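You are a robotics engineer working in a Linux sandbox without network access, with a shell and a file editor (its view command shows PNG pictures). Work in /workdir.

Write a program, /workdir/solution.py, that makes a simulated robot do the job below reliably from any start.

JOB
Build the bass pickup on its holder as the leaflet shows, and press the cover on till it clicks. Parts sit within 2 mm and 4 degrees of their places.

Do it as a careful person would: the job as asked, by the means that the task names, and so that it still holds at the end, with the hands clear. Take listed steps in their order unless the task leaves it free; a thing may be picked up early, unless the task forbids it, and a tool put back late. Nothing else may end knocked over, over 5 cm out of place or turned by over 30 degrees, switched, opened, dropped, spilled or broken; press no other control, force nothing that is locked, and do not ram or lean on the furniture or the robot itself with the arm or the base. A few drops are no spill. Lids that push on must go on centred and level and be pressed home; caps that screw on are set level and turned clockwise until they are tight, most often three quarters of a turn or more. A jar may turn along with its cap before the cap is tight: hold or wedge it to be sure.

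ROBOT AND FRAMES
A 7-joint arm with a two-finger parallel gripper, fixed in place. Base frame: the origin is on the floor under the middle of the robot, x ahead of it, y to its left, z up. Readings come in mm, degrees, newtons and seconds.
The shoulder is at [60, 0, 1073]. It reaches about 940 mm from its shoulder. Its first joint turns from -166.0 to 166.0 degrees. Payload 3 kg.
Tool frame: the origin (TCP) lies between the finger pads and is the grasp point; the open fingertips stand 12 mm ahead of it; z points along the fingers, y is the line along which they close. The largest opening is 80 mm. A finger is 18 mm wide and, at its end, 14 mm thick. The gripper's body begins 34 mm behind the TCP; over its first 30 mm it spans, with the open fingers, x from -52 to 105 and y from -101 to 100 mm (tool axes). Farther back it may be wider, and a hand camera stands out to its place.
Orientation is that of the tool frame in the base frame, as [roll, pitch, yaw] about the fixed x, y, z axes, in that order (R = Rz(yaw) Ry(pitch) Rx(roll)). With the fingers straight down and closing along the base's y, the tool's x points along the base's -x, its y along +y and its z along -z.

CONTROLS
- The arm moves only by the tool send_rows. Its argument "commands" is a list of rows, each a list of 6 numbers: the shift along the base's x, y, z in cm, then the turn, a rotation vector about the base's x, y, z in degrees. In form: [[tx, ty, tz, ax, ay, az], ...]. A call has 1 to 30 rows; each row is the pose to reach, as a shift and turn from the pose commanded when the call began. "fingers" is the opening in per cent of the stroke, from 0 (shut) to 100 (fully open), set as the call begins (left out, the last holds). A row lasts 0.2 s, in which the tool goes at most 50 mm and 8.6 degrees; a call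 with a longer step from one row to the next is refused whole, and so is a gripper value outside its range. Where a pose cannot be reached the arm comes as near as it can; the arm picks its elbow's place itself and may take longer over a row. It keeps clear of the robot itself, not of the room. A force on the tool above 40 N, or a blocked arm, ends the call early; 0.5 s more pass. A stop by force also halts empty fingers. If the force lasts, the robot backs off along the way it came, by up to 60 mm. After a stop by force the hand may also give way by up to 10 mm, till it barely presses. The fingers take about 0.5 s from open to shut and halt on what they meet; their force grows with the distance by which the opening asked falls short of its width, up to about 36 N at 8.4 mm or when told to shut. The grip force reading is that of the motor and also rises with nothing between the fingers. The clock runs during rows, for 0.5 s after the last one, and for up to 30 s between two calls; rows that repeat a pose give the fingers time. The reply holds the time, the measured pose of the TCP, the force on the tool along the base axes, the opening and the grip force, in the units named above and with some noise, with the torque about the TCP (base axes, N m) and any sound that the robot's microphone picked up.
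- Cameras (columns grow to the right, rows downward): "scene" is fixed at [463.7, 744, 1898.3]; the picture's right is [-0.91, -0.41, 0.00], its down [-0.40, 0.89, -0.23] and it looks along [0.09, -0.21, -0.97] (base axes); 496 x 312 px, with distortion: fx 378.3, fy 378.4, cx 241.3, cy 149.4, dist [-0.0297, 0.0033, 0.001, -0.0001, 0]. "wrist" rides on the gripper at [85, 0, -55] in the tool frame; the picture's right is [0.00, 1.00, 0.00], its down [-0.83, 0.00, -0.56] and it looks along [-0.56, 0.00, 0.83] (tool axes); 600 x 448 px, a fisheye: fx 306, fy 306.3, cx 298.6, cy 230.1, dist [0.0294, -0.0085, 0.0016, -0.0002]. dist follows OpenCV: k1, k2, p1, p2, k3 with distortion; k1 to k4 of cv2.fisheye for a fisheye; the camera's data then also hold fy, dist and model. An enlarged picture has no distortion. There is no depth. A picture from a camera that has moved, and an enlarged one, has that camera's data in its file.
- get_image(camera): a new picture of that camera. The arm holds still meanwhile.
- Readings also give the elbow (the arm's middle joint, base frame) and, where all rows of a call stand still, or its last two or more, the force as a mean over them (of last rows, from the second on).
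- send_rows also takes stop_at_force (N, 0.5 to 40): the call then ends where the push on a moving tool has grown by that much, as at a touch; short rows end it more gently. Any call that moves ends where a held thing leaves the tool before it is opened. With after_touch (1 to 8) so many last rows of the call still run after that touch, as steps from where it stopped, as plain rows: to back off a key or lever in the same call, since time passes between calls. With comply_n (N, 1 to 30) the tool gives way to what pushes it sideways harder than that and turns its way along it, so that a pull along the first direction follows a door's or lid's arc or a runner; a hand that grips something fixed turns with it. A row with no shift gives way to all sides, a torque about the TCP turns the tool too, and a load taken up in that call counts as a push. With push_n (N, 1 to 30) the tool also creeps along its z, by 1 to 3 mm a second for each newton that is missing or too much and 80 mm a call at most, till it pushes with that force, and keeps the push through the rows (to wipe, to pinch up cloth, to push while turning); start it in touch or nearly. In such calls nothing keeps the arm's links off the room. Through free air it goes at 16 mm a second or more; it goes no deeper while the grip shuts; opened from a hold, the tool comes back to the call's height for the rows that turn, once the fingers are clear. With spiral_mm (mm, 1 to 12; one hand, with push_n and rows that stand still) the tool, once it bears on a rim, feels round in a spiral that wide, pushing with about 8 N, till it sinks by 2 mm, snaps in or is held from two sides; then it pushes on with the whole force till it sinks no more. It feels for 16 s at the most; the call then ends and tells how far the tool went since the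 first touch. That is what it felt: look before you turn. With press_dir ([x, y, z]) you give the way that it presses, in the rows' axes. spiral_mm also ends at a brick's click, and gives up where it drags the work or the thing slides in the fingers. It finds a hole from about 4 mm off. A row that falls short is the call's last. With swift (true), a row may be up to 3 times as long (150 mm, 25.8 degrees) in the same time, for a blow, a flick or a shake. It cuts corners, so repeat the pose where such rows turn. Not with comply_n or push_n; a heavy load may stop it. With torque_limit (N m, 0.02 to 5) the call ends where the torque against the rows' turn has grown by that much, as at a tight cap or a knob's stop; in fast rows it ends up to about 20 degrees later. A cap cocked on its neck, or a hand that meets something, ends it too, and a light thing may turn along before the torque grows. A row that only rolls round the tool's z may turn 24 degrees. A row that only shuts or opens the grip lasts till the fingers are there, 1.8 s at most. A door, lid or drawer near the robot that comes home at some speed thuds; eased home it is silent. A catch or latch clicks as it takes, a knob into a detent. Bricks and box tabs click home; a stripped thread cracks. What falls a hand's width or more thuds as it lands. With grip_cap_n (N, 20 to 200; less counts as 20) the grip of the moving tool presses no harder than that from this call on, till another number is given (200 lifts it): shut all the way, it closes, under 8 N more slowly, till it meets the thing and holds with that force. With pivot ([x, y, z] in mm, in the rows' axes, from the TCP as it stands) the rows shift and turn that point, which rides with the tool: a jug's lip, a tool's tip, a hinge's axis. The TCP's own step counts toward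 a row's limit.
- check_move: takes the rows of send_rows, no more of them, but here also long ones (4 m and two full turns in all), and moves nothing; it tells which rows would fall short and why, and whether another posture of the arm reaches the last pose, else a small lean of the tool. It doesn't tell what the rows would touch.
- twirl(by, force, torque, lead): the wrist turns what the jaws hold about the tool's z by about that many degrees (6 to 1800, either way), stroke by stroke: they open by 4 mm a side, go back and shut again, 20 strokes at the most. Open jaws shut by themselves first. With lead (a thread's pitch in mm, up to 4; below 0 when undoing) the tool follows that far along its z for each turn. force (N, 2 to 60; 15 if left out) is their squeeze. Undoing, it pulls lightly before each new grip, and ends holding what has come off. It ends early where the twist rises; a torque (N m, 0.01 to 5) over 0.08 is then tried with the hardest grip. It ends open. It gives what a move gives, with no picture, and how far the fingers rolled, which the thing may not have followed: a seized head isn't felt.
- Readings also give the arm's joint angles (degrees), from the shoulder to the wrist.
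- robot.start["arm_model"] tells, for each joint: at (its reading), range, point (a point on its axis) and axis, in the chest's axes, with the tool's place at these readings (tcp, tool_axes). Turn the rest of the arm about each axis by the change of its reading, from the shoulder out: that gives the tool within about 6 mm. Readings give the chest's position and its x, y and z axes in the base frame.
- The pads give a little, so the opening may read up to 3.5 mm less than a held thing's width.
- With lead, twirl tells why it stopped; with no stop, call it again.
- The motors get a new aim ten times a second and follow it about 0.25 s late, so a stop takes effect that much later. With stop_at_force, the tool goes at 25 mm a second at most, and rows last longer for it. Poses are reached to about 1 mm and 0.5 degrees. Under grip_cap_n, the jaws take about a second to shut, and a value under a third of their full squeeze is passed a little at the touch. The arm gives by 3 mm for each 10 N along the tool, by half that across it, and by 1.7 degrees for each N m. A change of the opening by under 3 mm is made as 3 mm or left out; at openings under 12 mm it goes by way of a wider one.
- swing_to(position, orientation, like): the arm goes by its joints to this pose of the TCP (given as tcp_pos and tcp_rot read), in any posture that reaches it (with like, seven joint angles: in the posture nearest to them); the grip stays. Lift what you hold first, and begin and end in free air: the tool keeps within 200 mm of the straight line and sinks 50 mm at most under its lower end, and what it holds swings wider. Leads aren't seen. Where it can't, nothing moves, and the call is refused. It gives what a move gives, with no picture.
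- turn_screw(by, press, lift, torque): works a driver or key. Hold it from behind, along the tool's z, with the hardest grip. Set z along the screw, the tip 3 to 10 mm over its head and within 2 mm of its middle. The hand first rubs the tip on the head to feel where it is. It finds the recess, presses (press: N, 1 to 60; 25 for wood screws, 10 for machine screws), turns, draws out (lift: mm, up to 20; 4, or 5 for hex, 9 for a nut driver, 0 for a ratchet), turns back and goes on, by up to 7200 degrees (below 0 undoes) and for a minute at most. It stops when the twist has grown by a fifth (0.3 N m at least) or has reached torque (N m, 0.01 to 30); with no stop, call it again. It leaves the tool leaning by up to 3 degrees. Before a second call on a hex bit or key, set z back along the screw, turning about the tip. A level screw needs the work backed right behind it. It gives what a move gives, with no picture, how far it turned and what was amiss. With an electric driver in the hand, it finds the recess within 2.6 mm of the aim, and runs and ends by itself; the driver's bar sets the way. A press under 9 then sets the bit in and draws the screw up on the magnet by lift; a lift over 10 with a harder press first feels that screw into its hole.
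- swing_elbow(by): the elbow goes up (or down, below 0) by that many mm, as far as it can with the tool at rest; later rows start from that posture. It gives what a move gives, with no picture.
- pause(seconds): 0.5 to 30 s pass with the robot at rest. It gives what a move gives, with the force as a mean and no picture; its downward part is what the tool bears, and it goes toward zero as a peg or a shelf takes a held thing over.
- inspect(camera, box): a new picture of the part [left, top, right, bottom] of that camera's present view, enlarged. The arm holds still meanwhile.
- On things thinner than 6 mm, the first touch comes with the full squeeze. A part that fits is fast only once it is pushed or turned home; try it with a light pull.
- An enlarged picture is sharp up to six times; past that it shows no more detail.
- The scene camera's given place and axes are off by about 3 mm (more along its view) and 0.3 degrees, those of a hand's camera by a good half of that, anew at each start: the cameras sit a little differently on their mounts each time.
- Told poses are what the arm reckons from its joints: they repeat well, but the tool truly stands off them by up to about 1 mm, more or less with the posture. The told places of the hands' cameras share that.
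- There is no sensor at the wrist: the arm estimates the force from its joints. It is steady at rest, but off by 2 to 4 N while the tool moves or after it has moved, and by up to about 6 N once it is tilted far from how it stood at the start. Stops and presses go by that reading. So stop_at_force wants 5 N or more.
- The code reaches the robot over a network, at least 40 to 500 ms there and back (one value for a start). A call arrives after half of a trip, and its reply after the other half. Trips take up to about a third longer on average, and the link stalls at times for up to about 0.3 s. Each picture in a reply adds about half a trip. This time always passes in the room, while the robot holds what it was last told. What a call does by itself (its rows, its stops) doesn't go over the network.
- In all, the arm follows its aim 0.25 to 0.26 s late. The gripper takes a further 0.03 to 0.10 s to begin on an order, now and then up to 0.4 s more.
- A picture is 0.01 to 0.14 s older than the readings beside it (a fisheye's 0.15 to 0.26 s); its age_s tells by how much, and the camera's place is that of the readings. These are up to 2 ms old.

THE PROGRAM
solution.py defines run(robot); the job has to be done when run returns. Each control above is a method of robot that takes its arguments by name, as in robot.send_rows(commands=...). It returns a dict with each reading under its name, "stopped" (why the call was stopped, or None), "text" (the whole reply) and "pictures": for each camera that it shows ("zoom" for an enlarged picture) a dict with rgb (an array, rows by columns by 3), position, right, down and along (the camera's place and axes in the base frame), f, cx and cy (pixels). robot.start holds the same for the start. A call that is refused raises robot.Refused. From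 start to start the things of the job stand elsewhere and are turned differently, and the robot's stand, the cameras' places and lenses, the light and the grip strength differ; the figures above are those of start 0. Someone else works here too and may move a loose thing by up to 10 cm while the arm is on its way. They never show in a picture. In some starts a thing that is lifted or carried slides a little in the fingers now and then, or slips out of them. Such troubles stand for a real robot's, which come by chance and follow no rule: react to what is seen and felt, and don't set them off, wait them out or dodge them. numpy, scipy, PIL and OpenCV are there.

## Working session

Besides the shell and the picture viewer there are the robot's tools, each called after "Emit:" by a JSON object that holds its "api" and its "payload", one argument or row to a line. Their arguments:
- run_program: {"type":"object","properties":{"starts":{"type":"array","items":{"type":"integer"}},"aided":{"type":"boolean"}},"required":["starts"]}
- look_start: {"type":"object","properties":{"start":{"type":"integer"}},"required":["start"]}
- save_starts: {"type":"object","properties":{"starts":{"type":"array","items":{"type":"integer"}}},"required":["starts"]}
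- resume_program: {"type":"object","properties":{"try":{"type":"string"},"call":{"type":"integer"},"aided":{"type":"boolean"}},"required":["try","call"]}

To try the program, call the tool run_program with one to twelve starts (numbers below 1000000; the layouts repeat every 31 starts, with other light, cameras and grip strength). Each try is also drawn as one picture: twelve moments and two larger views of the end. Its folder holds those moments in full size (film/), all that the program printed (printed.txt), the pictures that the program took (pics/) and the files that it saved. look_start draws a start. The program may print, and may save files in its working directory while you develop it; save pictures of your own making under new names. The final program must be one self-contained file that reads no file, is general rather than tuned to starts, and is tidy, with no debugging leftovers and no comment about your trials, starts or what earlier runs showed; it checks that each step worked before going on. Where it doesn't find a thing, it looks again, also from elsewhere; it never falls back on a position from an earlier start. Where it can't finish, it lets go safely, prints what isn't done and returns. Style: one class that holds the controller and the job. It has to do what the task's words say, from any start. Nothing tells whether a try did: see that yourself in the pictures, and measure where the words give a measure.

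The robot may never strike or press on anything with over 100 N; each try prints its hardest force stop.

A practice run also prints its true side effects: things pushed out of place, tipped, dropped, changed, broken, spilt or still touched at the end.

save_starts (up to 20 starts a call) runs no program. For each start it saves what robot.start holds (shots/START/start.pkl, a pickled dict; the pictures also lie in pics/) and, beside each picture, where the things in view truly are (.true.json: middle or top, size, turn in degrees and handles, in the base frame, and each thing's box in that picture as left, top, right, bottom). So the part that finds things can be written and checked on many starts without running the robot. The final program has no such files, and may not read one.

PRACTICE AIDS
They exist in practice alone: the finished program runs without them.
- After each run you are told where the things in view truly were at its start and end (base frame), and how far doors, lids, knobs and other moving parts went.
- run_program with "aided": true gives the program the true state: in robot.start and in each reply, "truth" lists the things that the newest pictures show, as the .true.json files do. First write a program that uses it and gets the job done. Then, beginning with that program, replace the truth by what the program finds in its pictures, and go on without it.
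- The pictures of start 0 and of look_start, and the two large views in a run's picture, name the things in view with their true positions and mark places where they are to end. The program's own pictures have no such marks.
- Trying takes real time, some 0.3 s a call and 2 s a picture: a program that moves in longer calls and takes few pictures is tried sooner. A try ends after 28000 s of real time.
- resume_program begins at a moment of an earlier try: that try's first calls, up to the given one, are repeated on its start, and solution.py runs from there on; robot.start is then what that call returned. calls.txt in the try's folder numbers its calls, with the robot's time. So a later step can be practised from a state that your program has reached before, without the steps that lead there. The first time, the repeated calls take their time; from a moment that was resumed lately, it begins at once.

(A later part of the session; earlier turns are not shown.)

```bash
cd /workdir; cat src/c_vision.py src/d_arm.py
```

```text
# ---------------------------------------------------------------- vision

def make_view(rgb, T, f, centre, covers=()):
    """A pinhole picture; covers are things that hid parts of it."""
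    opponent = np.float32([[0.33, 1.1, 0.55], [0.34, -1.1, 0.55], [0.33, 0, -1.1]])
    image = cv2.GaussianBlur(np.float32(rgb) @ opponent, (0, 0), 0.7)
    return Record(rgb=rgb, image=image, T=T, f=f, centre=np.array(centre), covers=list(covers))


def camera_pose(picture):
    axes = np.transpose([picture["right"], picture["down"], picture["along"]])
    return pose(picture["position"], Rotation.from_matrix(axes).as_rotvec(degrees=True))


def project(view, points):
    local = (points - view.T[:3, 3]) @ view.T[:3, :3]
    return local[..., :2] / np.maximum(local[..., 2:], 1) * view.f + view.centre


def sample(image, pixels):
    return cv2.remap(image, np.float32(pixels), None, cv2.INTER_LINEAR, borderMode=cv2.BORDER_REPLICATE)


def inside(view, pixels, margin):
    return ((pixels > margin) & (pixels < np.array(view.rgb.shape[1::-1]) - 1 - margin)).all(-1)


def hidden(points, eye, form, shrink):
    """Which points the shape's blocks hide from the eye, all in the shape's frame."""
    rays = (eye - points + 1e-9)[:, None]
    mid = (form.middles - points[:, None]) / rays
    half = np.maximum(form.halves - shrink, 0) / abs(rays)
    enter, leave = (mid - half).max(2), (mid + half).min(2)
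    return ((enter < leave) & (leave > 0) & (enter < 1)).any(1)


def unhidden(view, points, covers=()):
    seen = inside(view, project(view, points), 4)
    for cover in [*view.covers, *covers]:
        back = inv(cover.T)
        seen[seen] = ~hidden(apply(back, points[seen]), apply(back, view.T[:3, 3]), cover.shape, -0.5)
    return seen


def edges_facing(form, T, eye):
    """Places and directions of the edge points that the shape at T shows to the eye."""
    eye, edges = apply(inv(T), eye), [form.edges]
    for x, y, bottom, top, radius in form.rods:
        front = unit((eye - (x, y, 0)) * (1, 1, 0))
        for side in np.outer(SIDES, np.cross(UP, front) * radius):
            edges.append(line(side + (x, y, bottom), side + (x, y, top), front, front, 1.2))
    places, along, normal, other = np.hsplit(np.vstack(edges), 4)
    rays = unit(eye - places)
    facing = np.sort([(normal * rays).sum(1), (other * rays).sum(1)], 0)
    blunt = abs((normal * other).sum(1) - 0.8) < 0.15
    shown = np.where(blunt, facing[0] * facing[1] < 0, facing[1] > 0.08)
    shown &= (abs((along * rays).sum(1)) < 0.97) & ~hidden(places + rays * 0.3, eye, form, 0.35)
    return apply(T, places[shown]), along[shown] @ T[:3, :3].T


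def outline(form, T, view, covers=()):
    """Places and directions of the edge points that show in the view, and how many face it."""
    places, along = edges_facing(form, T, view.T[:3, 3])
    seen = unhidden(view, places, covers)
    return places[seen], along[seen], len(places)


def edges_near(view, places, along, reach):
    """For each edge point: the direction across it, offsets of picture edges, their strength, px/mm."""
    pixels = project(view, places)
    tangent = unit(project(view, places + along * 0.1) - pixels)
    across = unit(np.cross(along, places - view.T[:3, 3]))
    normal = tangent[:, ::-1] * (1, -1)
    scale = ((project(view, places + across * 0.1) - pixels) * normal).sum(1) * 10
    normal, scale = normal * np.sign(scale)[:, None], abs(scale)
    span = max(reach * np.median(scale), 2)
    step = max(0.5, span / 12)
    steps = np.arange(-np.ceil(span / step) - 2, np.ceil(span / step) + 3) * step
    taps = np.arange(-2, 3) * np.clip(np.median(scale) * 0.3, 0.7, 2)
    probes = pixels[:, None] + normal[:, None] * steps[:, None]
    profile = np.mean([sample(view.image, probes + tangent[:, None] * tap) for tap in taps], 0)
    slope = norm(profile[:, 2:] - profile[:, :-2], axis=2) / (2 * step)
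    before, peak, after = slope[:, :-2], slope[:, 1:-1], slope[:, 2:]
    shift = np.clip(0.5 * (before - after) / np.minimum(before - 2 * peak + after, -1e-6), -0.5, 0.5)
    strength = np.where((peak >= before) & (peak > after), peak ** 2 / (peak ** 2 + 9), 0)
    return across, (steps[2:-2] + step * shift) / scale[:, None], strength, scale


def fit(form, T, views, reaches, spread, covers=(), expected=None, frame=np.eye(4)):
    """Fits the shape's edges to the views. Returns the pose and the share of edges that agree.

    reaches: how far from the edges each round searches; spread: how far the pose may
    lie from the expected one, as shifts and turns along the frame's axes.
    """
    expected = T if expected is None else expected
    axes = np.kron(np.eye(2), frame[:3, :3]) / spread
    stiffness = axes @ axes.T
    for reach in reaches:
        found, facing = [], 0
        for view in views:
            places, along, count = outline(form, T, view, covers)
            facing += count
            if len(places) > 5:
                across, offsets, strength, scale = edges_near(view, places, along, reach)
                levers = np.c_[across, np.radians(np.cross(places - T[:3, 3], across))]
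                found.append((levers, offsets, strength, scale))
        if not found:
            return T, 0.0
        step, pull = np.zeros(6), stiffness @ step_between(T, expected)
        for softness in (0.6, 0.45, 0.3, 0.25):
            matrix, vector, agreement = stiffness, pull, []
            for levers, offsets, strength, scale in found:
                width = np.maximum(reach * softness, 0.6 / scale)
                weights = strength / (1 + ((offsets - (levers @ step)[:, None]) / width[:, None]) ** 2) ** 2
                best = np.arange(len(weights)), weights.argmax(1)
                agreement.append(weights[best])
                weighted = levers.T * (0.1 * weights[best] / width ** 2)
                matrix, vector = matrix + weighted @ levers, vector + weighted @ offsets[best]
            step = np.linalg.solve(matrix, vector)
        T = nudged(T, step)
    agreement = np.concatenate(agreement)
    return T, float(agreement.sum() / max(len(agreement), 0.3 * facing))


def bird_view(views, frame, half_x, half_y, grain):
    """Joins views from one place, the widest first, into one that looks straight down on frame."""
    xs, ys = np.arange(-half_x, half_x, grain), np.arange(half_y, -half_y, -grain)
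    ground = apply(frame, np.dstack([*np.meshgrid(xs, ys), np.zeros((len(ys), len(xs)))]))
    picture = None
    for view in views:
        pixels = project(view, ground)
        tile = sample(np.float32(view.rgb), pixels)
        border = np.minimum(pixels, np.array(view.rgb.shape[1::-1]) - 1 - pixels).min(2)
        if picture is None:
            picture = tile
        elif (border > 0).any():
            gain = np.median(((picture[..., 2] + 1) / (tile[..., 2] + 1))[border > 0])
            blend = np.float32(np.clip(border / 12, 0, 1))[..., None]
            picture += blend * (tile * gain - picture)
    eye = apply(inv(frame), views[0].T[:3, 3])
    centre = (eye[0] + half_x) / grain, (half_y - eye[1]) / grain
    return make_view(picture, frame @ pose(eye, (180, 0, 0)), eye[2] / grain, centre, views[0].covers)


def edge_field(view, blur):
    """Edge density, whatever the contrast, as cosine and sine of twice the edges' angle."""
    dx, dy = (cv2.Sobel(view.image, -1, *order, scale=1 / 8) for order in ((1, 0), (0, 1)))
    xx, yy, xy = (dx * dx).sum(2), (dy * dy).sum(2), (dx * dy).sum(2)
    level = cv2.GaussianBlur(xx + yy, (0, 0), 2) + 6
    field = np.dstack([yy - xx, -2 * xy]) / level[..., None]
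    return cv2.GaussianBlur(field, (0, 0), blur) * blur / 2


def propose(form, stance, view, grain, turns, count):
    """Where in a bird view the shape, posed as stance over the bench, matches best."""
    height = view.T[2, 3] - BENCH
    stride = grain * view.f / height
    field = edge_field(view, 0.8 * stride)
    rows, columns = (np.array(field.shape[:2]) / stride).astype(int)
    places, along = edges_facing(form, stance, UP * 1e4)
    places, along = (a[::max(1, len(a) // 80)] for a in (places, along))
    pad = int(norm(places[:, :2], axis=1).max() / grain) + 2
    grid = np.dstack(np.meshgrid(np.arange(-pad, columns + pad), np.arange(-pad, rows + pad))) * stride
    levels, bins = np.round(places[:, 2] / 2) * 2, np.radians(np.arange(16) * 22.5)
    layers = {}
    for z in set(levels):
        pixels = view.centre + (grid - view.centre) * height / (height - z)
        layer = cv2.remap(field, np.float32(pixels), None, cv2.INTER_LINEAR)
        layers[z] = [np.clip(layer @ np.float32([np.cos(a), np.sin(a)]), -0.2, 0.6) for a in bins]
    best, best_turn = np.full((rows, columns), -1e3, np.float32), np.zeros((rows, columns))
    for turn in turns:
        to_picture = view.T[:3, :2].T @ pose(turn=UP * turn)[:3, :3]
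        shifts = np.round(places[:, :2] @ to_picture[:, :2].T / grain).astype(int) + pad
        kinds = np.round(heading(to_picture @ along.T) / 11.25).astype(int) % 16
        score = np.zeros_like(best)
        for (u, v), kind, z in zip(shifts, kinds, levels):
            score += layers[z][kind][v:v + rows, u:u + columns]
        best_turn[score > best] = turn
        best = np.maximum(best, score)
    found = []
    for _ in range(count):
        v, u = np.unravel_index(best.argmax(), best.shape)
        place = apply(view.T, np.r_[(np.array([u, v]) * stride - view.centre) / view.f, 1] * height)
        found.append((pose(place, UP * best_turn[v, u]) @ stance, best[v, u] / len(places)))
        cv2.circle(best, (int(u), int(v)), max(4, pad // 4), -1e3, -1)
    return found


def match(form, poses, view, blur):
    """How well the edges of a flat shape match the view at each of many poses."""
    field, scores = edge_field(view, blur), []
    for some in np.array_split(np.float32(poses), len(poses) // 2000 + 1):
        turned = some[:, :3, :3].transpose(0, 2, 1)
        places = form.edges[:, :3] @ turned + some[:, None, :3, 3]
        pixels = project(view, places)
        x, y = unit(project(view, places + form.edges[:, 3:6] @ turned) - pixels).transpose(2, 0, 1)
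        c, s = sample(field, pixels).transpose(2, 0, 1)
        agreement = np.clip(c * (x * x - y * y) + s * 2 * x * y, -0.2, 0.6)
        scores.append((agreement * inside(view, pixels, 2)).mean(1))
    return np.concatenate(scores)


def tones(view):
    """Maps from 0 to 1 of how much greyer and how much darker than the bench each pixel is."""
    colour = np.log(cv2.GaussianBlur(np.float32(view.rgb), (0, 0), 1.2) + 8)
    bright = colour[::4, ::4][colour[::4, ::4].mean(2) > np.median(colour[::4, ::4].mean(2))]
    colour -= np.median(bright, 0)
    grey = np.clip((colour[..., 2] - colour[..., 0]) / 0.14, 0, 1)
    return grey, np.clip((-colour.mean(2) - 0.4) / 0.3, 0, 1)


def pixel_hull(view, points):
    return cv2.convexHull(np.int32(project(view, points)))


def contrast(form, T, view, tone):
    """How much more of the tone lies just within the shape's outline than round it."""
    places, along = edges_facing(form, T, T[:3, 3] + UP * 1e4)
    out = unit(np.cross(UP, along))
    out *= np.sign(((places - middle(form, T)) * out).sum(1))[:, None]
    within, around = sample(tone, project(view, np.array([places - 2.5 * out, places + 6 * out])))
    return within.mean() - around.mean()


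# ---------------------------------------------------------------- room and arm

ARM_SPARE = 8
STRAIGHTEST_ELBOW = 40
LIMIT_MARGIN = np.array([6, 6, 6, 6, 8, 6, 14])
SWIVELS = np.array([0, -20, 20, -40, 40, -55, 55, -68, 68, -78, 78, -87, 87])
DOWN = pose(turn=(180, 0, 0))


def thing(form, T, **more):
    return Record(shape=form, T=T, **more)


def points_of(body):
    return apply(body.T, body.shape.edges[:, :3])


def distance(points, body):
    """Signed distance of each point from the body's blocks."""
    beyond = abs(apply(inv(body.T), points)[..., None, :] - body.shape.middles) - body.shape.halves
    return (norm(np.maximum(beyond, 0), axis=-1) + np.minimum(beyond.max(-1), 0)).min(-1)


def gap(body, others, enough=12.0):
    """The least distance of the body from the others, told up to enough."""
    least = enough
    for other in others:
        if norm(body.T[:3, 3] - other.T[:3, 3]) > norm(body.shape.size) + norm(other.shape.size) + enough:
            continue
        for a, b in ((body, other), (other, body)):
            points = points_of(a)
            near = (abs(apply(inv(b.T), points)) < b.shape.size + enough).all(1)
            if near.any():
                least = min(least, distance(points[near], b).min())
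    return least


def lowest(body):
    return points_of(body)[:, 2].min()


def arm_model(start):
    """Joint axes, and balls (link, centre, radius) that enclose the arm, at the model's own posture."""
    told, chest = start["arm_model"], np.array(start["chest position"])
    points, axes = chest + told["point"], unit(np.array(told["axis"]))
    tool = pose(chest + told["tcp"])
    tool[:3, :3] = Rotation.from_matrix(np.transpose(told["tool_axes"])).as_matrix()
    shoulder, elbow, wrist, flange = points[[1, 3, 4, 6]]
    out = unit(flange - wrist - axes[6] * ((flange - wrist) @ axes[6]))
    balls = [(2, shoulder + axes[2] * d, 58) for d in (130, 175, 220)]
    balls += [(2, elbow + axes[3] * d, 55) for d in (-58, -20, 20, 58)]
    balls += [(2, (elbow + shoulder + axes[2] * 240) / 2 - axes[3] * 30, 55),
              (3, (elbow + wrist - axes[4] * 310) / 2 + axes[3] * 30, 55)]
    balls += [(4, wrist - axes[4] * back + axes[5] * aside, radius) for back, aside, radius in (
        (300, 0, 57), (260, 0, 56), (220, 10, 53), (185, 45, 43), (150, 70, 35), (115, 78, 35),
        (80, 82, 37), (45, 82, 42), (0, 80, 50), (0, 35, 52), (0, -5, 52))]
    balls += [(5, wrist + out * ahead + axes[6] * down, 47)
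              for ahead, down in ((44, 0), (88, -35), (88, 5), (88, 45))]
    balls += [(6, apply(tool, np.array([0, y, -128])), 46) for y in (-40, 0, 40)]
    links, centres, radii = map(np.array, zip(*balls))
    return Record(at=np.array(told["at"]), limits=np.array(told["range"]), points=points, axes=axes,
                  tool=tool, links=links, centres=np.c_[centres, np.ones(len(balls))], radii=radii + ARM_SPARE)


def link_frames(arm, postures):
    """For each posture, how each of the seven links has moved from the model's posture."""
    T, frames = np.eye(4), []
    for angles, point, axis in zip((np.atleast_2d(postures) - arm.at).T, arm.points, arm.axes):
        joint = np.tile(np.eye(4), (len(angles), 1, 1))
        joint[:, :3, :3] = Rotation.from_rotvec(np.outer(angles, axis), degrees=True).as_matrix()
        joint[:, :3, 3] = point - joint[:, :3, :3] @ point
        T = T @ joint
        frames.append(T)
    return np.stack(frames, 1)


def tool_poses(arm, postures):
    return link_frames(arm, postures)[:, 6] @ arm.tool


def arm_gap(arm, postures, bodies, enough=50):
    """For each posture, the arm's least distance from the bench and the bodies, told up to enough."""
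    centres = np.einsum("nkij,kj->nki", link_frames(arm, postures)[:, arm.links, :3], arm.centres)
    distances = centres[..., 2] - BENCH
    for body in bodies:
        near = norm(centres - body.T[:3, 3], axis=2) < norm(body.shape.size) + arm.radii + enough
        distances[near] = np.minimum(distances[near], distance(centres[near], body))
    return np.minimum((distances - arm.radii).min(1), enough)


def follow(arm, postures, goals, keep_swivel=False):
    """The postures in which the arm comes from the given ones to the tool poses, and which hold."""
    postures, goals = np.array(postures, float), np.asarray(goals)
    for _ in range(20):
        frames = link_frames(arm, postures)
        tools = frames[:, 6] @ arm.tool
        turns = Rotation.from_matrix(goals[:, :3, :3] @ tools[:, :3, :3].transpose(0, 2, 1)).as_rotvec()
        errors = np.c_[(goals - tools)[:, :3, 3] / 300, turns]
        if abs(errors).max() < 1e-4:
            break
        axes = np.einsum("nkij,kj->nki", frames[..., :3, :3], arm.axes)
        points = np.einsum("nkij,kj->nki", frames[..., :3, :3], arm.points) + frames[..., :3, 3]
        effects = np.concatenate([np.cross(axes, tools[:, None, :3, 3] - points) / 300, axes], 2)
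        effects[:, 2] *= not keep_swivel
        damping = np.eye(6) * (1e-4 + 0.05 * (errors ** 2).sum(1))[:, None, None]
        pulls = np.linalg.solve(effects.transpose(0, 2, 1) @ effects + damping, errors[..., None])
        steps = (effects @ pulls)[..., 0]
        postures += np.degrees(steps / np.maximum(1, 2 * abs(steps).max(1, keepdims=True)))
        postures[:, 3] = np.maximum(postures[:, 3], 30)
    if keep_swivel:
        centre = arm.limits[6].mean()
        postures[:, 6] = (postures[:, 6] - centre + 180) % 360 - 180 + centre
    free = (postures > arm.limits[:, 0] + LIMIT_MARGIN) & (postures < arm.limits[:, 1] - LIMIT_MARGIN)
    return postures, free.all(1) & (norm(errors, axis=1) < 1e-3) & (postures[:, 3] > STRAIGHTEST_ELBOW)


def postures_for(arm, goals, swivel):
    """Elbow-up postures for the tool poses with the third joint at swivel, and which of them hold."""
    postures = np.add([0, 30, 0, 85, 0, 70, 0], np.outer(swivel, [-0.45, 0, 1, 0, -0.3, 0, 0]))
    postures[:, 0] += heading((goals[:, :3, 3] - arm.points[0]).T)
    postures[:, 6] = heading((goals[:, :3, :1] * tool_poses(arm, postures)[:, :3, :2]).sum(1).T)
    return follow(arm, postures, goals, keep_swivel=True)
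```

```bash
cd /workdir; cat src/e_parts.py
```

```text
# ---------------------------------------------------------------- parts: finding, gripping, seating

def grip(width, offsets, tip, top, frame=np.eye(4), firm=True):
    """A way to hold a part: the pads close along frame's y, and overlap it from tip to top.

    A grip that is not firm serves only to bring the part to a better place.
    """
    return Record(width=width, least=max(0.5, width - 4.3), offsets=offsets, tip=tip, top=top, frame=frame,
                  firm=firm, hangs=False)


def end_grip(width, offset, tip, top, stance):
    """A way to hold a long part that has tipped over, so that it can be hung from one end and laid down upright."""
    way = grip(width, (offset, -offset), tip, top, inv(stance), firm=False)
    way.least, way.hangs = 0.5, True
    return way


def spins(step, flip=False):
    turns = [pose(turn=UP * angle) for angle in range(0, 360, step)]
    return turns + [pose(UP * flip, AHEAD * 180) @ T for T in turns if flip]


ORDER = [PLATE, MAGNET, COIL, POLE, POLE, POLE, POLE, COVER]
QUARTER = pose(turn=UP * 90)
PLATE_ON_POSTS = [pose((0, 0.7 * s, 12.5), AHEAD * 138 * s) for s in SIDES]
MAGNET_ON_EDGE = pose((0, 3, 6.25), AHEAD * 90)
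COIL_ON_SIDE = pose((0, 6.9, 12.5), AHEAD * 90)
COVER_ON_SIDE = [pose((0, 11.7 * s, 15.4), AHEAD * 90 * s) for s in SIDES]
COVER_ON_TOP = pose(UP * 23.4, AHEAD * 180)
POLE_LYING = pose((-9.5, 0, 4.76), LEFT * 90)

# base: what the part is set on; seats: its places there; entry: how far over its seat it first touches;
# drop: how far over its seat it is let go; proud: how far it stands out till it is pressed home;
# alike: turns that leave it the same; pitch: the tool's best pitch; lean: how aslant it may be set down;
# searches: stance, grain, turn step and count of matches; tumbles: further stances that a fall may leave it in;
# sure: the score that a close look needs; catches: places along its top by which a finger can draw it along.
KINDS = {
    PLATE.name: Record(
        base=HOLDER, seats=[(0, 0, 22)], entry=8, drop=0, proud=0, alike=spins(180), pitch=10, lean=3,
        grips=[grip(16.9, (-21.8, 21.8), 2.6, 6.1)]
        + [grip(3, (0,), 7, 15, pose(AHEAD * 39) @ turn, firm=False) for turn in spins(45)]
        + [end_grip(11.5, 57, 3, 17, PLATE_ON_POSTS[0])],
        searches=[(pose(UP * 10), 1.5, 4, 3)], tumbles=PLATE_ON_POSTS, sure=0.33, catches=()),
    MAGNET.name: Record(
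        base=PLATE, seats=[(0, 0, 2)], entry=4.5, drop=0, proud=0, alike=spins(180, 6), pitch=20, lean=55,
        grips=[grip(12.5, (0, -4, 4), 0.8, 6), grip(12.5, (-14, 14, -23, 23, -29, 29), 0.8, 6, firm=False),
               grip(64, (0, -4, 4), 0.8, 6, QUARTER, firm=False),
               grip(64, (0, -4, 4), 2, 12.5, inv(MAGNET_ON_EDGE) @ QUARTER, firm=False),
               grip(6, (0, -12, 12, -24, 24), 3, 12.5, inv(MAGNET_ON_EDGE), firm=False)],
        searches=[(pose(UP * 8), 1.2, 5, 20), (raised(MAGNET_ON_EDGE, 2), 1.2, 5, 20)],
        tumbles=[], sure=0.45, catches=(0, -20, 20)),
    COIL.name: Record(
        base=PLATE, seats=[(0, 0, 8)], entry=8.5, drop=0, proud=0, alike=spins(180, 13.8), pitch=20, lean=3,
        grips=[grip(25, (0, -12, 12, -24, 24), 0.8, 13.8), end_grip(13.8, 30, 8, 25, COIL_ON_SIDE)],
        searches=[(pose(), 1.2, 4, 4), (pose(UP * 30), 1.2, 4, 2)],
        tumbles=[COIL_ON_SIDE], sure=0.36, catches=POLE_PLACES),
    POLE.name: Record(
        base=COIL, seats=[(x, 0, 0) for x in POLE_PLACES], entry=14, drop=4, proud=0, alike=spins(15, 19.05),
        pitch=28, lean=12,
        grips=[grip(9.5, (0, -3, 3, 5, -5), 10.8, 18.4), grip(9.5, (0, -6, 6), 0.8, 6, inv(POLE_LYING), firm=False)],
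        searches=[(pose(), 0.7, 180, 60), (POLE_LYING, 1, 12, 150)], tumbles=[], sure=0.48, catches=()),
    COVER.name: Record(
        base=COIL, seats=[(0, 0, -6)], entry=20.5, drop=0, proud=4, alike=spins(180), pitch=10, lean=3,
        grips=[grip(30.8, (0, -12, 12, -24, 24), 9, 22.8),
               end_grip(23.4, 39, 9, 30.8, COVER_ON_SIDE[0]), end_grip(30.8, 32, 6, 23.4, COVER_ON_TOP)],
        searches=[(pose(), 1.2, 4, 4), (pose(UP * 35), 1.2, 4, 2)],
        tumbles=[*COVER_ON_SIDE, COVER_ON_TOP], sure=0.3, catches=POLE_PLACES),
}
PAD = np.array([(x, 0, z) for x in np.linspace(-8.8, 8.8, 12) for z in np.linspace(-6, 12, 12)])
LEANS = [(0, 0, 0), (18, 0, 0), (-18, 0, 0), (0, 11, 0), (0, -11, 0), (0, 26, 0), (0, -26, 0)]
PITCHES = (-32, -27, -20, -10, 0, 10, 20, 28, 36, 43, 48, 55)


def grasp_pose(way, offset, pitch):
    """The tool's pose in the part's frame."""
    lean = DOWN @ pose(turn=LEFT * pitch)
    pad = apply(lean, PAD)
    lift = way.tip - pad[:, 2].min()
    return way.frame @ pose((offset - pad[pad[:, 2] + lift < way.top, 0].mean(), 0, lift)) @ lean


def tip_pose(pitch):
    """The tool's pose that rests the fingertips on the origin."""
    return DOWN @ pose(turn=LEFT * pitch) @ pose((8.8 * (pitch > 0), 0, -12))


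def hook_pose(pitch, roll):
    """The tool's pose that puts the outer corner of one open finger lowest, on the origin."""
    return DOWN @ pose(turn=AHEAD * roll) @ pose(turn=LEFT * pitch) @ pose((8.8, -51 * np.sign(roll), -12))


def hand(T, opening, stroke=0):
    return [thing(fingers_shape(round(opening * 2) / 2, stroke), T), thing(PALM, T), thing(CAMERA, T)]


def room_for(bodies, others):
    """The least distance of the bodies from the others and from the bench."""
    return min(min(gap(body, others), lowest(body) - BENCH) for body in bodies)


def grounded(form, T, place=(0, 0, 0)):
    """T shifted so that the shape rests on the bench with its middle over the place."""
    return pose(UP * (BENCH - lowest(thing(form, T))) + (place - middle(form, T)) * (1, 1, 0)) @ T


def setting_down(form, pick):
    """How the grasp best sets the part on the bench: upright if it can, else as it lay.

    Gives a cost, the pose T in which the part is let go, and the pose in which it then rests.
    """
    lay = grounded(form, inv(pick.way.frame))
    return min([Record(cost=100, T=lay, rests=lay), *(hangings if pick.way.hangs else pitchings)(form, pick)],
               key=lambda option: option.cost)


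def pitchings(form, pick):
    """Ways to set the part down upright, or nearly so, by pitching the hand."""
    for pitch in range(-40, 65, 2):
        T = DOWN @ pose(turn=LEFT * pitch) @ inv(pick.grasp)
        if lean_of(T) < KINDS[form.name].lean:
            T = grounded(form, T)
            fall = max(0, 0.5 - room_for(hand(T @ pick.grasp, pick.way.width), []))
            if (flaw := lean_of(T) + 6 * fall) < KINDS[form.name].lean:
                yield Record(cost=flaw + 0.4 * max(0, pitch - 44), T=raised(T, fall), rests=grounded(form, squared(T)))


def hangings(form, pick):
    """Ways to stand the part aslant on its free end, from where it comes down upright."""
    flat, end = grounded(form, np.eye(4)), -np.sign(pick.grasp[0, 3])
    for slant in range(45, 80, 5):
        T = flat @ about(AHEAD * end * form.size[0], LEFT * end * slant)
        if room_for(hand(T @ pick.grasp, 80), []) > 6 and tilt(T @ pick.grasp) > 110:
            yield Record(cost=0.5 * slant + 0.6 * max(0, 136 - tilt(T @ pick.grasp)), T=T, rests=flat)


def squeezes(form, T, way):
    """How the part at T may turn in its own frame as the pads close: not at all, or till it no longer leans aside."""
    frame = T @ way.frame
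    roll = heading(frame[2, :0:-1])
    if abs(roll) < 5 or way.width > 40 or form is PLATE and not way.hangs:
        return [np.eye(4)]
    return [np.eye(4), way.frame @ about(UP * (way.tip + way.top) / 2, AHEAD * -roll) @ inv(way.frame)]


def lean_of(T):
    return min(tilt(T), 180 - tilt(T))


def spun(T, along):
    """A round part's pose, turned about its axis: lying, with its y level; standing, with its x along."""
    return T @ pose(turn=UP * heading((UP if lean_of(T) > 45 else along) @ T[:3, :3]))


def apart(a, b):
    """How far the middles of two things lie apart, seen from above."""
    return norm((middle(a.shape, a.T) - middle(b.shape, b.T))[:2])


def slid(T, eye, rise):
    """T moved along the line of sight from the eye, so that it comes higher by rise."""
    ray = eye - T[:3, 3]
    return pose(ray * rise / ray[2]) @ T


def settled(part, others):
    """The lowest pose along the line of sight at which the part is clear of the others."""
    for height in (0, 3, 6, 9, 14, 17, 22, 24, 30, 38, 44):
        T = slid(part.T, part.eye, BENCH + height - lowest(part))
        if gap(thing(part.shape, T), others) > -1.6:
            return T
    return part.T


def candidates_for(form, searches, view, known, decoys):
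    """Matches of the shape in a bird view, the best first; those at the decoys count less.

    A small part also has to differ in tone from what is round it, above all where it overlaps known things.
    """
    grey, dark = tones(view)
    bright = cv2.findContours(np.uint8(dark < 0.5), cv2.RETR_EXTERNAL, cv2.CHAIN_APPROX_SIMPLE)[0]
    bench = cv2.convexHull(max(bright, key=cv2.contourArea))
    tone = grey * dark if form is MAGNET else grey * (1 - dark)
    parts = [other for other in known if other.shape.name in KINDS]
    tabs = [apply(other.T, tab[:, :3]) for other in known if other.shape is HOLDER for tab in CLAMP_TABS]
    for points in tabs + [points_of(other) for other in parts] if form is POLE else ():
        cv2.fillConvexPoly(tone, pixel_hull(view, points), 0)
    found = []
    for stance, grain, step, tries in searches:
        for T, score in propose(form, stance, view, grain, range(0, 180, step), tries):
            part, centre = thing(form, T, eye=view.T[:3, 3], searches=searches), middle(form, T)
            part.score = score ** 2 * 0.6 ** sum(apart(part, decoy) < 13 for decoy in decoys)
            if form is MAGNET or form is POLE:
                free = gap(part, known) > 2 or any(norm((tab.mean(0) - centre)[:2]) < 12 for tab in tabs)
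                part.score *= contrast(form, T, view, tone) + 0.2 + 0.2 * free
            elif gap(part, parts) < -2:
                part.score *= 0.6
            if cv2.pointPolygonTest(bench, project(view, centre), False) < 0:
                part.score *= 0.3
            if part.score > 0.025 and unhidden(view, centre[None])[0]:
                found.append(part)
    return sorted(found, key=lambda part: -part.score)


def find_parts(view, fixtures, built, decoys, fallen):
    """The best matches in a bird view for the parts not yet built in, each resting on something.

    The parts named in fallen may have tipped over.
    """
    known, found = fixtures + built, []
    for form in (PLATE, COVER, COIL, MAGNET, POLE):
        count = sum(one is form for one in ORDER[len(built):])
        avoided = built + [decoy for decoy in decoys if decoy.shape is form]
        kind = KINDS[form.name]
        searches = kind.searches + [(stance, 1.2, 4, 3) for stance in kind.tumbles if form.name in fallen]
        for part in candidates_for(form, searches, view, known + found, avoided) if count else ():
            twins = [other for other in known + found if other.shape is form]
            if count and all(apart(part, other) > 9 for other in found + twins) and gap(part, twins) > -1:
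                part.T = fit(form, part.T, [view], (2, 1.2), (3, 3, 0.5, 0.3, 0.3, 3))[0]
                found.append(part)
                count -= 1
    found.sort(key=lambda part: -part.shape.size[2] * (part.shape is not PLATE))
    for k, part in enumerate(found):
        part.T = settled(part, known + found[:k])
    return found


def bare_bench(view, parts):
    """A map of where a bird view shows nothing but the bench and the given parts."""
    clutter = np.uint8(np.maximum(*tones(view)) > 0.8)
    for part in parts:
        hull = pixel_hull(view, points_of(part))
        cv2.fillConvexPoly(clutter, hull, 0)
        cv2.polylines(clutter, [hull], True, 0, 24)
    clutter = cv2.morphologyEx(clutter, cv2.MORPH_OPEN, np.ones((7, 7)))
    return np.float32(1 - cv2.dilate(clutter, np.ones((25, 25))))


def best_fit(form, starts, views, spread, covers=(), frame=np.eye(4), weigh=lambda T: 1):
    """Fits the shape from each start, then tries round the best fits, which may lie on the wrong edges."""
    def attempt(T, expected, reaches):
        T, score = fit(form, T, views, reaches, spread, covers, expected, frame)
        score *= weigh(T)
        step = np.kron(np.eye(2), frame[:3, :3].T) @ step_between(expected, T) / spread
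        return Record(T=T, score=score, merit=score - 0.004 * step @ step, expected=expected)

    results = sorted((attempt(T, T, (3, 2, 1.2, 0.8, 0.5)) for T in starts), key=lambda result: -result.merit)
    ahead = unit((results[0].T - views[-1].T)[:3, 3] * (1, 1, 0))
    shifts = [pose(ahead * a + UP * b) for a, b in product(np.arange(-3, 4) * 1.3, np.arange(-2, 3) * 1.6)]
    return max((attempt(shift @ best.T, best.expected, (1.2, 0.8, 0.5))
                for best in results[:1 + len(starts) // 30] for shift in shifts), key=lambda result: result.merit)


def fit_leaflet(T, view):
    return fit(LEAFLET, T, [view], (8, 6, 4, 3), (8, 8, 0.5, 0.1, 0.1, 2))


def likelier(plain, odd):
    """The plain fit, unless the odd one is clearly better."""
    return odd if odd.score > plain.score + 0.05 else plain


def squared(T):
    """T turned the least way so that one of its axes is upright."""
    axis = abs(T[2, :3]).argmax()
    turn = Rotation.align_vectors([UP], [T[:3, axis] * np.sign(T[2, axis])])[0]
    return nudged(T, np.r_[0, 0, 0, turn.as_rotvec(degrees=True)])


def guesses(part, view):
    """The part's supposed pose, and the poses near it in which its shape matches the view."""
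    form, centre = part.shape, middle(part.shape, part.T)
    bird, poses = bird_view([view], pose((*centre[:2], BENCH)), 110, 110, 0.5), [squared(part.T)]
    for stance, grain, step, _ in part.searches:
        stance = raised(stance, lowest(part) - BENCH - lowest(thing(form, stance)))
        found = [T for T, _ in propose(form, stance, bird, grain, range(0, 180, step), 30)]
        poses += [T for T in found if norm((middle(form, T) - centre)[:2]) < 12 + form.size[0] / 2][:2]
    return poses


def plausibility(form, views, others):
    """A function that marks down poses at which a part would float or lie in a fixture.

    It also marks down steel that looks wooden, and a lying pole piece, whose plain outline fits much else.
    """
    fixtures = [other for other in others if other.shape.name not in KINDS]
    greys, spine = [tones(view)[0] for view in views], np.linspace((-0.8, 0, 0.5), (0.8, 0, 0.5), 9) * form.size

    def weigh(T):
        part = [thing(form, T)]
        weight = 1 if room_for(part, fixtures) > -3 and room_for(part, others) < 3.5 else 0.65
        if form is MAGNET or form is POLE:
            steel = max(sample(grey, project(view, apply(T, spine[None]))).mean() for grey, view in zip(greys, views))
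            weight *= min(1, 0.4 + steel)
        return weight * (0.8 if form is POLE and lean_of(T) > 45 else 1)

    return weigh


def fit_resting(part, views, covers=(), rough=False):
    """Fits a part that lies level or leans; rough also tries other stances, places and heights.

    The score is that of the view that agrees best.
    """
    form, starts, shifts = part.shape, [squared(part.T)], []
    weigh = plausibility(form, views, covers) if rough else lambda T: 1
    if rough:
        levels = [thing(form, T) for T in guesses(part, views[-1])]
        eyes = [part.eye] + [views[-1].T[:3, 3]] * len(levels)
        heights = np.r_[BENCH:max(BENCH + 26, lowest(part) + 8):4]
        starts += [slid(one.T, eye, height - lowest(one)) for one, eye in zip(levels, eyes) for height in heights]
        shifts = [pose((x, y, 0)) @ starts[0] for x, y in product(np.linspace(-7.5, 7.5, 7), repeat=2)]
    plain = best_fit(form, starts + shifts, views, (3, 3, 2.5, 0.3, 0.3, 5), covers, weigh=weigh)
    turns = LEANS @ levelled(part.T)[:3, :3].T
    starts = [part.T] + [nudged(T, np.r_[0, 0, 0, turn]) for T in starts[1:] + [plain.T] for turn in turns]
    leaning = best_fit(form, starts, views, (3, 3, 3, 6, 6, 5), covers, weigh=weigh)
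    if rough:
        starts = [nudged(leaning.T, np.r_[UP * rise, turn / 2]) for rise in (0, -4, 4) for turn in turns]
        leaning = best_fit(form, starts, views, (3, 3, 3, 6, 6, 5), covers, weigh=weigh)
    result = likelier(plain, leaning)
    scores = [fit(form, result.T, [view], (1.2, 0.8, 0.5), np.full(6, 0.6), covers)[1] for view in views]
    return Record(T=result.T, score=max(scores) * weigh(result.T))


def fit_held(part, tool, view):
    """Fits a part between the pads, where it was last known to be or where it may have slid."""
    T, frame, play = tool @ part.in_hand, pose(turn=UP * (heading(tool[:3, 1]) - 90)), part.shape.size[0] / 16
    slipped = [nudged(T, np.r_[frame[:3, 0] * along - UP * down, tool[:3, 1] * turn])
               for along, down, turn in product((0, -play, play), (0, 4), (0, -7, 7))]
    return likelier(best_fit(part.shape, [T], [view], (0.7, 0.5, 0.7, 0.4, 0.6, 0.4), frame=frame),
                    best_fit(part.shape, slipped, [view], (0.5 + play, 0.5, 3, 0.6, 4, 0.6), frame=frame))
```

```bash
cd /workdir; sed -n 1,360p src/f_job.py
```

```text
# ---------------------------------------------------------------- the job

HOVER = 55
SEEN = 0.33
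PATIENCE = 24
VIEWPOINTS = [(0, 0), (-110, 0), (110, 0), (0, 90), (0, -90)]
PULLS = [pose(turn=UP * angle)[:3, 0] * length for angle in range(0, 360, 24) for length in (30, 60, 90)]


class PickupBuilder:
    """Drives the arm and builds the pickup.

    InterruptedError stands for a mishap that another try can mend, RuntimeError for one that ends the job.
    """

    def __init__(self, robot):
        self.robot, self.arm = robot, arm_model(robot.start)
        self.held = self.bare = self.mishap = None
        self.clicked = self.shaken = False
        self.note(robot.start)
        self.aim = self.tool
        self.lens = robot.start["pictures"]["wrist"]
        self.camera = inv(self.tool) @ camera_pose(self.lens)
        self.fixtures, self.built, self.loose, self.decoys, self.refused = [], [], [], [], []
        self.viewpoints, self.fallen = cycle(VIEWPOINTS), set()

    # -------------------------------------------------------- moving

    def note(self, reply, aim=None, touching=False):
        """Takes in the readings after a call, and checks that the arm arrived and still holds its part."""
        self.tool = pose(reply["tcp_pos"], Rotation.from_euler("xyz", reply["tcp_rot"], True).as_rotvec(True))
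        self.joints, self.opening, self.reply = np.array(reply["joint angles"]), reply["grip_width"], reply
        if aim is not None:
            self.aim = self.tool if reply["stopped"] else aim
        if "leant on" in reply["text"]:
            self.mishap = "the arm brushed against something"
        if self.held and self.opening < self.held.pick.way.least:
            self.fallen.add(self.held.shape.name)
            self.held, self.shaken = None, True
            raise InterruptedError("the part slipped out of the fingers")
        if aim is not None and reply["stopped"] and not touching:
            self.shaken = True
            raise InterruptedError(f"the arm was stopped: {reply['stopped']}")

    def send(self, steps, opening=None, **options):
        """Runs rows, given in mm and degrees from the present aim."""
        steps = np.array(steps, float)
        if opening is not None:
            options["fingers"] = float(np.clip(opening / 0.8, 0, 100))
        try:
            reply = self.robot.send_rows(commands=(steps / (10, 10, 10, 1, 1, 1)).tolist(), **options)
        except self.robot.Refused as refusal:
            raise InterruptedError(f"a move was refused: {refusal}") from refusal
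        self.note(reply, nudged(self.aim, steps[-1]), "stop_at_force" in options)

    def move(self, goal, pace=16, rest=0, **options):
        step = step_between(self.aim, goal)
        count = int(np.clip(np.ceil(max(norm(step[:3]) / pace, norm(step[3:]) / 6)), 1, 30 - rest))
        self.send(np.outer(np.minimum(np.arange(1, count + rest + 1) / count, 1), step), **options)

    def feel(self, goal, force=7, pace=2):
        """Moves slowly till the tool meets something. Returns how far over the goal it ended."""
        self.move(goal, pace, stop_at_force=force)
        return self.tool[2, 3] - goal[2, 3]

    def line_up(self, goal):
        """Brings the held part's ends over those of the goal pose.

        Small steps are lost to the joints' friction, so each correction starts with a lift.
        """
        ends = np.outer(SIDES, AHEAD * self.held.shape.size[0])
        self.move(goal @ inv(self.held.in_hand), rest=3)
        for _ in range(6):
            miss = apply(goal, ends) - apply(self.tool @ self.held.in_hand, ends)
            if norm(miss[:, :2], axis=1).max() < 0.3:
                break
            step = 0.6 * step_between(self.tool, goal @ inv(self.held.in_hand))
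            self.send([step + (0, 0, 3, 0, 0, 0)] + [step] * 4)

    def set_fingers(self, opening):
        if abs(opening - self.opening) > 1:
            self.send(np.zeros((2, 6)), opening)

    def try_swing(self, posture, T):
        """Whether the arm went by its joints to the posture. The elbow swivels less than asked, so it asks for more."""
        turn = Rotation.from_matrix(T[:3, :3]).as_euler("xyz", degrees=True)
        like = follow(self.arm, [posture * (1, 1, 1.055, 1, 1, 1, 1)], [T], keep_swivel=True)[0][0]
        like = like if abs(like - posture).max() < 12 else posture
        try:
            reply = self.robot.swing_to(position=T[:3, 3].tolist(), orientation=turn.tolist(), like=like.tolist())
        except self.robot.Refused:
            self.refused.append(posture)
            return False
        self.note(reply, T)
        return True

    def things(self, but=None):
        return [other for other in self.fixtures + self.built + self.loose if other is not but]

    def arm_room(self, postures):
        return arm_gap(self.arm, postures, self.things())

    def bodies_at(self, T):
        carried = [thing(self.held.shape, T @ self.held.in_hand)] if self.held else []
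        return hand(T, self.opening) + carried

    def route(self, goal):
        """Postures by which the arm swings to the goal posture without touching anything."""
        ends, others = np.array([self.joints, goal]), self.things()
        shifts = [(0, 25), (0, 60), (0, 120), (60, 120), (0, 220), (120, 220), (200, 350)]
        between = np.repeat(np.linspace(*ends, 5), len(shifts), 0)
        lifted = [pose(unit((self.arm.points[0] - T[:3, 3]) * (1, 1, 0)) * back + UP * rise) @ T
                  for T, (back, rise) in zip(tool_poses(self.arm, between), cycle(shifts))]
        vias, reached = follow(self.arm, between, lifted, keep_swivel=True)
        nodes = np.vstack([ends, vias[reached]])
        arm_rooms = self.arm_room(ends) - 2
        hand_rooms = np.array([room_for(self.bodies_at(T), others) - 1 for T in tool_poses(self.arm, ends)])

        def is_clear(a, b):
            """Room may be as scarce as at the route's ends only near them."""
            postures = np.linspace(nodes[a], nodes[b], int(abs(nodes[a] - nodes[b]) @ (4, 4, 2, 3, 2, 2, 1) / 10) + 3)
            away = np.maximum(abs(postures[:, None] - ends).sum(2) - 15, 0)
            arm_needs, hand_needs = (arm_rooms + 0.2 * away).min(1), (hand_rooms + 0.1 * away).min(1)
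            return (self.arm_room(postures) > np.minimum(arm_needs, 14)).all() and all(
                room_for(self.bodies_at(T), others) > min(need, 8)
                for T, need in zip(tool_poses(self.arm, postures), hand_needs))

        queue, done = [(0, [0])], set()
        while queue:
            cost, path = heappop(queue)
            if path[-1] in done or len(path) > 1 and not is_clear(*path[-2:]):
                continue
            if path[-1] == 1:
                return nodes[path[1:]]
            done.add(path[-1])
            for k, node in enumerate(nodes):
                left = norm(node - nodes[path[-1]]) + norm(node - goal) - norm(nodes[path[-1]] - goal)
                heappush(queue, (cost + left + 15, path + [k]))
        raise InterruptedError("there is no clear way for the arm")

    def travel(self, posture, T):
        """Swings to the posture in short stretches, since a long swing may stray from the checked way."""
        stops = [self.joints]
        for via in self.route(posture):
            stops += list(np.linspace(stops[-1], via, int(abs(via - stops[-1]).max() / 45) + 2)[1:])
        for stop in stops[1:-1]:
            self.try_swing(stop, tool_poses(self.arm, stop)[0])
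        if not self.try_swing(posture, T):
            if abs(posture - self.joints).max() > 20:
                raise InterruptedError("the arm cannot take the planned posture")
            self.move(T, rest=1)

    def travel_beside(self, posture, T):
        """Swings to one side of the tool pose, from where the hand does not hide what lies below."""
        goals = [T @ pose(LEFT * 28 * side) for side in (*SIDES, 0)]
        postures, reached = follow(self.arm, [posture] * 3, goals, keep_swivel=True)
        rooms = np.minimum(self.arm_room(postures), 30)
        rooms += [30 * (room_for(self.bodies_at(goal), self.things()) > 5) for goal in goals]
        best = np.where(reached, rooms - (0, 0, 12), -np.inf).argmax() if reached.any() else 2
        self.travel(postures[best], goals[best])

    def reach(self, goals, rise, least):
        """For each tool pose, the best posture for coming down on it from rise above, and its cost."""
        goals, swivels = np.repeat(goals, len(SWIVELS), 0), np.tile(SWIVELS, len(goals))
        above, usable = postures_for(self.arm, raised(goals, rise), swivels)
        room = self.arm_room(above)
        usable &= room > least
        if rise and usable.any():
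            below, reached = follow(self.arm, above[usable], goals[usable])
            room[usable] = np.minimum(room[usable], self.arm_room(below)) - 1e3 * ~reached
        costs = 25 / np.clip(room + 6, 1, 50) + 0.004 * abs(swivels) + 0.002 * abs(above - self.joints).sum(1)
        costs += sum(2 * (abs(above - posture)[:, :4].max(1) < 15) for posture in self.refused)
        costs = np.where(usable & (room > least), costs, np.inf).reshape(-1, len(SWIVELS))
        return above.reshape(len(costs), -1, 7)[np.arange(len(costs)), costs.argmin(1)], costs.min(1)

    def reachable(self, options, rise, least=3):
        """The options whose tool pose the arm can take, each with its posture, the cheapest first."""
        goals = np.array([option.tool for option in options])
        postures, costs = self.reach(goals, rise, least) if options else ([], [])
        for option, posture, cost in zip(options, postures, costs):
            option.posture, option.cost = posture, option.cost + cost
        return sorted((option for option in options if option.cost < np.inf), key=lambda option: option.cost)

    # -------------------------------------------------------- seeing

    def zoom(self, box):
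        self.note(self.robot.pause(seconds=0.5))
        picture = self.robot.inspect(camera="wrist", box=[int(v) for v in box])["pictures"]["zoom"]
        return make_view(picture["rgb"], self.tool @ self.camera, picture["f"], (picture["cx"], picture["cy"]),
                         hand(self.tool, self.opening)[:2] + self.fixtures[2:])

    def look(self, points, margin=6):
        """An enlarged wrist picture that holds the points."""
        local = apply(inv(self.tool @ self.camera), points)
        angles = np.arctan2(norm(local[:, :2], axis=1), local[:, 2])[:, None]
        radii = self.lens["f"] * angles * (1 + self.lens["dist"][0] * angles ** 2)
        pixels = (self.lens["cx"], self.lens["cy"]) + radii * unit(local[:, :2])
        size = np.array(self.lens["rgb"].shape[1::-1])
        low, high = np.clip([pixels.min(0), pixels.max(0)], 0, size)
        half = np.clip((high - low).max() / 2 + margin, 50, 170)
        centre = np.clip((low + high) / 2, half, size - half)
        return self.zoom([*(centre - half), *(centre + half)])

    def look_at(self, *things, margin=12):
        return self.look(np.vstack([points_of(one) for one in things]), margin)

    def calibrate(self):
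        """Finds how the wrist camera truly sits, from where it sees the open finger pads."""
        pads, views = pads_shape(self.opening), []
        for side in SIDES:
            views.append(self.look(apply(self.tool, np.array([[0, side * (self.opening / 2 + 4), 3]]))))
            views[-1].covers = []
        ray = unit(self.camera[:3, 3])
        starts = [self.tool @ pose(np.cross(ray, LEFT) * a + LEFT * b + ray * c)
                  for a, b, c in product((-2, 0, 2), (-2.5, 0, 2.5), (-2, 2))]
        T, score = max((fit(pads, T, views, (3, 2, 1.5, 1, 0.6), (3, 3, 3, 0.2, 0.2, 0.2), expected=self.tool)
                        for T in starts), key=lambda result: result[1])
        if score > 0.45:
            self.camera = inv(T) @ self.tool @ self.camera
        return score > 0.45

    def outlooks(self, eye, headings):
        """Tool poses that put the camera at eye or nearer to the robot, with the fingers out of its view down."""
        inward = unit((self.arm.points[0] - eye) * (1, 1, 0))
        for retreat, rise in ((0, 0), (50, 0), (100, 30), (150, 80), (220, 150)):
            tools = [pose(eye + inward * retreat + UP * rise, UP * angle) @ DOWN @ pose(turn=LEFT * 20)
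                     @ pose(-self.camera[:3, 3]) for angle in headings]
            yield from self.reachable([Record(tool=T, cost=0) for T in tools
                                       if room_for(self.bodies_at(T), self.things()) > 10], 0)

    def overlook(self, eye, headings):
        if (outlook := next(self.outlooks(eye, headings), None)) is None:
            raise InterruptedError("the camera cannot be brought over the bench")
        self.travel(outlook.posture, outlook.tool)

    def share_seen(self, T, part):
        """How much of the part's outline the camera would see with the open hand at T."""
        view = Record(rgb=self.lens["rgb"], T=T @ self.camera, f=self.lens["f"], covers=hand(T, 80)[:2],
                      centre=np.array([self.lens["cx"], self.lens["cy"]]))
        places, _, facing = outline(part.shape, part.T, view, self.things(but=part))
        return len(places) / facing

    def stereo_pairs(self, part, pick):
        """Pairs of (posture, tool pose) side by side over the part, first over the grasp if there is one."""
        outlooks = chain([Record(tool=raised(pick.tool, HOVER), posture=pick.posture)] if pick else [],
                         self.outlooks(middle(part.shape, part.T) + UP * 170, range(0, 360, 20)))
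        for outlook in outlooks:
            tools = [outlook.tool @ pose(LEFT * 26 * side) for side in SIDES]
            postures, reached = follow(self.arm, [outlook.posture] * 2, tools, keep_swivel=True)
            rooms = [room_for(hand(T, 80), self.things()) for T in tools]
            if reached.all() and min(*self.arm_room(postures), *rooms) > 7:
                yield list(zip(postures, tools))

    def behold(self, part, pick=None):
        """Takes two views of the part, from the first pair of places that shows it well, else from the best."""
        pair = max(islice(self.stereo_pairs(part, pick), 20), default=None,
                   key=lambda pair: min(0.6, *(self.share_seen(T, part) for _, T in pair)))
        if pair is None:
            raise InterruptedError(f"the camera cannot be brought over the {part.shape.name}")
        self.set_fingers(80)
        views = []
        for posture, T in pair:
            self.travel(posture, T)
            views.append(self.look_at(part, margin=35))
        return views

    def find_fixtures(self):
        picture = self.robot.start["pictures"]["scene"]
        scene = make_view(picture["rgb"], camera_pose(picture), picture["f"], (picture["cx"], picture["cy"]))
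        eye, along = scene.T[:3, 3], scene.T[:3, 2]
        centre = eye + along * (BENCH - eye[2]) / along[2]
        self.move(raised(self.aim, max(0, BENCH + 410 - self.aim[2, 3])), pace=40, opening=80)
        calibrated = False
        for shift in ((0, 0), (-150, 0), (0, 150), (0, -150), (150, 0)):
            self.overlook(centre + (*shift, 490), range(0, 360, 15))
            calibrated = calibrated or self.calibrate()
            view = self.zoom((110, 0, 490, 330))
            bird = bird_view([view], pose((*view.T[:2, 3], BENCH)), 450, 450, 1.4)
            found = [propose(form, pose(), bird, 2.5, range(0, 360, 3), 1)[0] for form in (HOLDER, BOARD)]
            holder, board = (thing(form, fit(form, T, [view], (6, 4, 3, 2), (8, 8, 0.5, 0.1, 0.1, 3))[0])
                             for form, (T, _) in zip((HOLDER, BOARD), found))
            shifts = np.array([pose((x, y, 0)) @ LEAN for x in range(-168, 169, 8) for y in range(100, 240, 5)])
            poses = np.concatenate([holder.T @ pose(turn=UP * (side + turn)) @ shifts
                                    for side in (0, 180) for turn in range(-10, 11, 2)])
            scores = match(LEAFLET, poses, view, 3) + match(LEAFLET, poses, scene, 2)
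            if calibrated and found[0][1] > 0.38 and found[1][1] > 0.3 and scores.max() > 0.45:
                self.fixtures = [holder, board, thing(LEAFLET, fit_leaflet(poses[scores.argmax()], view)[0])]
                return
        raise RuntimeError("the holder, the parts board and the leaflet were not all found")

    def work_area(self):
        """A frame on the bench amid the parts, with its x along the bench, away from the parts board."""
        holder, board = self.fixtures[0].T, self.fixtures[1].T
        turn = heading(holder[:3, 0]) + 180 * (apply(inv(holder), board[:3, 3])[0] > 0)
        return pose((*holder[:2, 3], BENCH), UP * turn) @ pose(AHEAD * 30)

    def survey(self):
        """Finds the loose parts and the bare bench anew, from the next viewpoint."""
        area = self.work_area()
        headings = [heading(area[:3, 0]) + side * 90 + k for side in SIDES for k in (-15, 0, 15)]
        self.set_fingers(80)
        self.overlook(apply(area, np.r_[next(self.viewpoints), 450]), headings)
        views = [self.look(apply(area, np.array([(x + s * half, t * 150, 0) for s in SIDES for t in SIDES])), 0)
                 for x, half in ((0, 330), (-190, 120), (0, 120), (190, 120))]
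        bird = bird_view(views, area, 330, 180, 0.5)
        for fixture in self.fixtures[bool(self.built):2]:
            fixture.T = fit(fixture.shape, fixture.T, [bird], (4, 2, 1.2), (4, 4, 0.3, 0.1, 0.1, 2))[0]
        self.follow_leaflet(views[0])
        self.loose = find_parts(bird, self.fixtures, self.built, self.decoys, self.fallen)
        self.bare = Record(view=bird, mask=bare_bench(bird, self.loose))

    def follow_leaflet(self, view):
        """Keeps track of the leaflet, which stands loose."""
        leaflet, view = self.fixtures[2], Record(**{**vars(view), "covers": view.covers[:2]})
        poses = np.array([nudged(leaflet.T, (x, y, 0, 0, 0, turn))
                          for x, y, turn in product(range(-60, 61, 6), range(-60, 61, 6), range(-16, 17, 2))])
        starts = leaflet.T, poses[match(LEAFLET, poses, view, 3).argmax()]
        T, score = max((fit_leaflet(T, view) for T in starts), key=lambda result: result[1])
        leaflet.T = T if score > 0.3 else leaflet.T

    def is_bare(self, body):
        """Whether the last survey saw plain bench under the body."""
        points = points_of(body) * (1, 1, 0) + UP * BENCH
        pixels = project(self.bare.view, points[None])
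        return inside(self.bare.view, pixels, 30).all() and sample(self.bare.mask, pixels).min() > 0.5

    def locate(self, part, views, rough=False):
        """Fits a resting part to the views, and checks that it is there."""
        result = fit_resting(part, views, self.things(but=part), rough)
        sunk = lowest(thing(part.shape, result.T)) < BENCH - 4
        if sunk or result.score < (KINDS[part.shape.name].sure if rough else SEEN):
            self.decoys.append(part)
            self.loose = [other for other in self.loose if other is not part]
            raise InterruptedError(f"the {part.shape.name} is not where it was")
        part.T, part.eye = result.T, views[-1].T[:3, 3]

    def sight(self, base, seat, earlier=()):
        """Looks at the held part and its seat, and fits both the part and its base. Returns the view."""
        part = self.held
        view = self.look_at(self.bodies_at(self.tool)[-1], thing(part.shape, base.T @ seat), margin=25)
        held = fit_held(part, self.tool, view)
        if held.score > SEEN:
            part.in_hand = inv(self.tool) @ held.T
        view.covers.append(self.bodies_at(self.tool)[-1])
        above = [other for other in self.built if other.T[2, 3] > base.T[2, 3] - 1 and other is not base]
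        below = best_fit(base.shape, [base.T], [*earlier, view], (1.5, 1.5, 1, 0.3, 0.3, 1), above)
        if below.score > SEEN:
            base.T = below.T
        return view

    # -------------------------------------------------------- planning

    def base_of(self, part):
        return next(other for other in self.fixtures + self.built if other.shape is KINDS[part.shape.name].base)

    def seats(self, part):
        """The free places for the part, both ways round."""
        places = [self.base_of(part).T @ pose(seat) for seat in KINDS[part.shape.name].seats]
        taken = [other.T for other in self.built if other.shape is part.shape]
        return [T @ turn for T in places for turn in spins(180)
```

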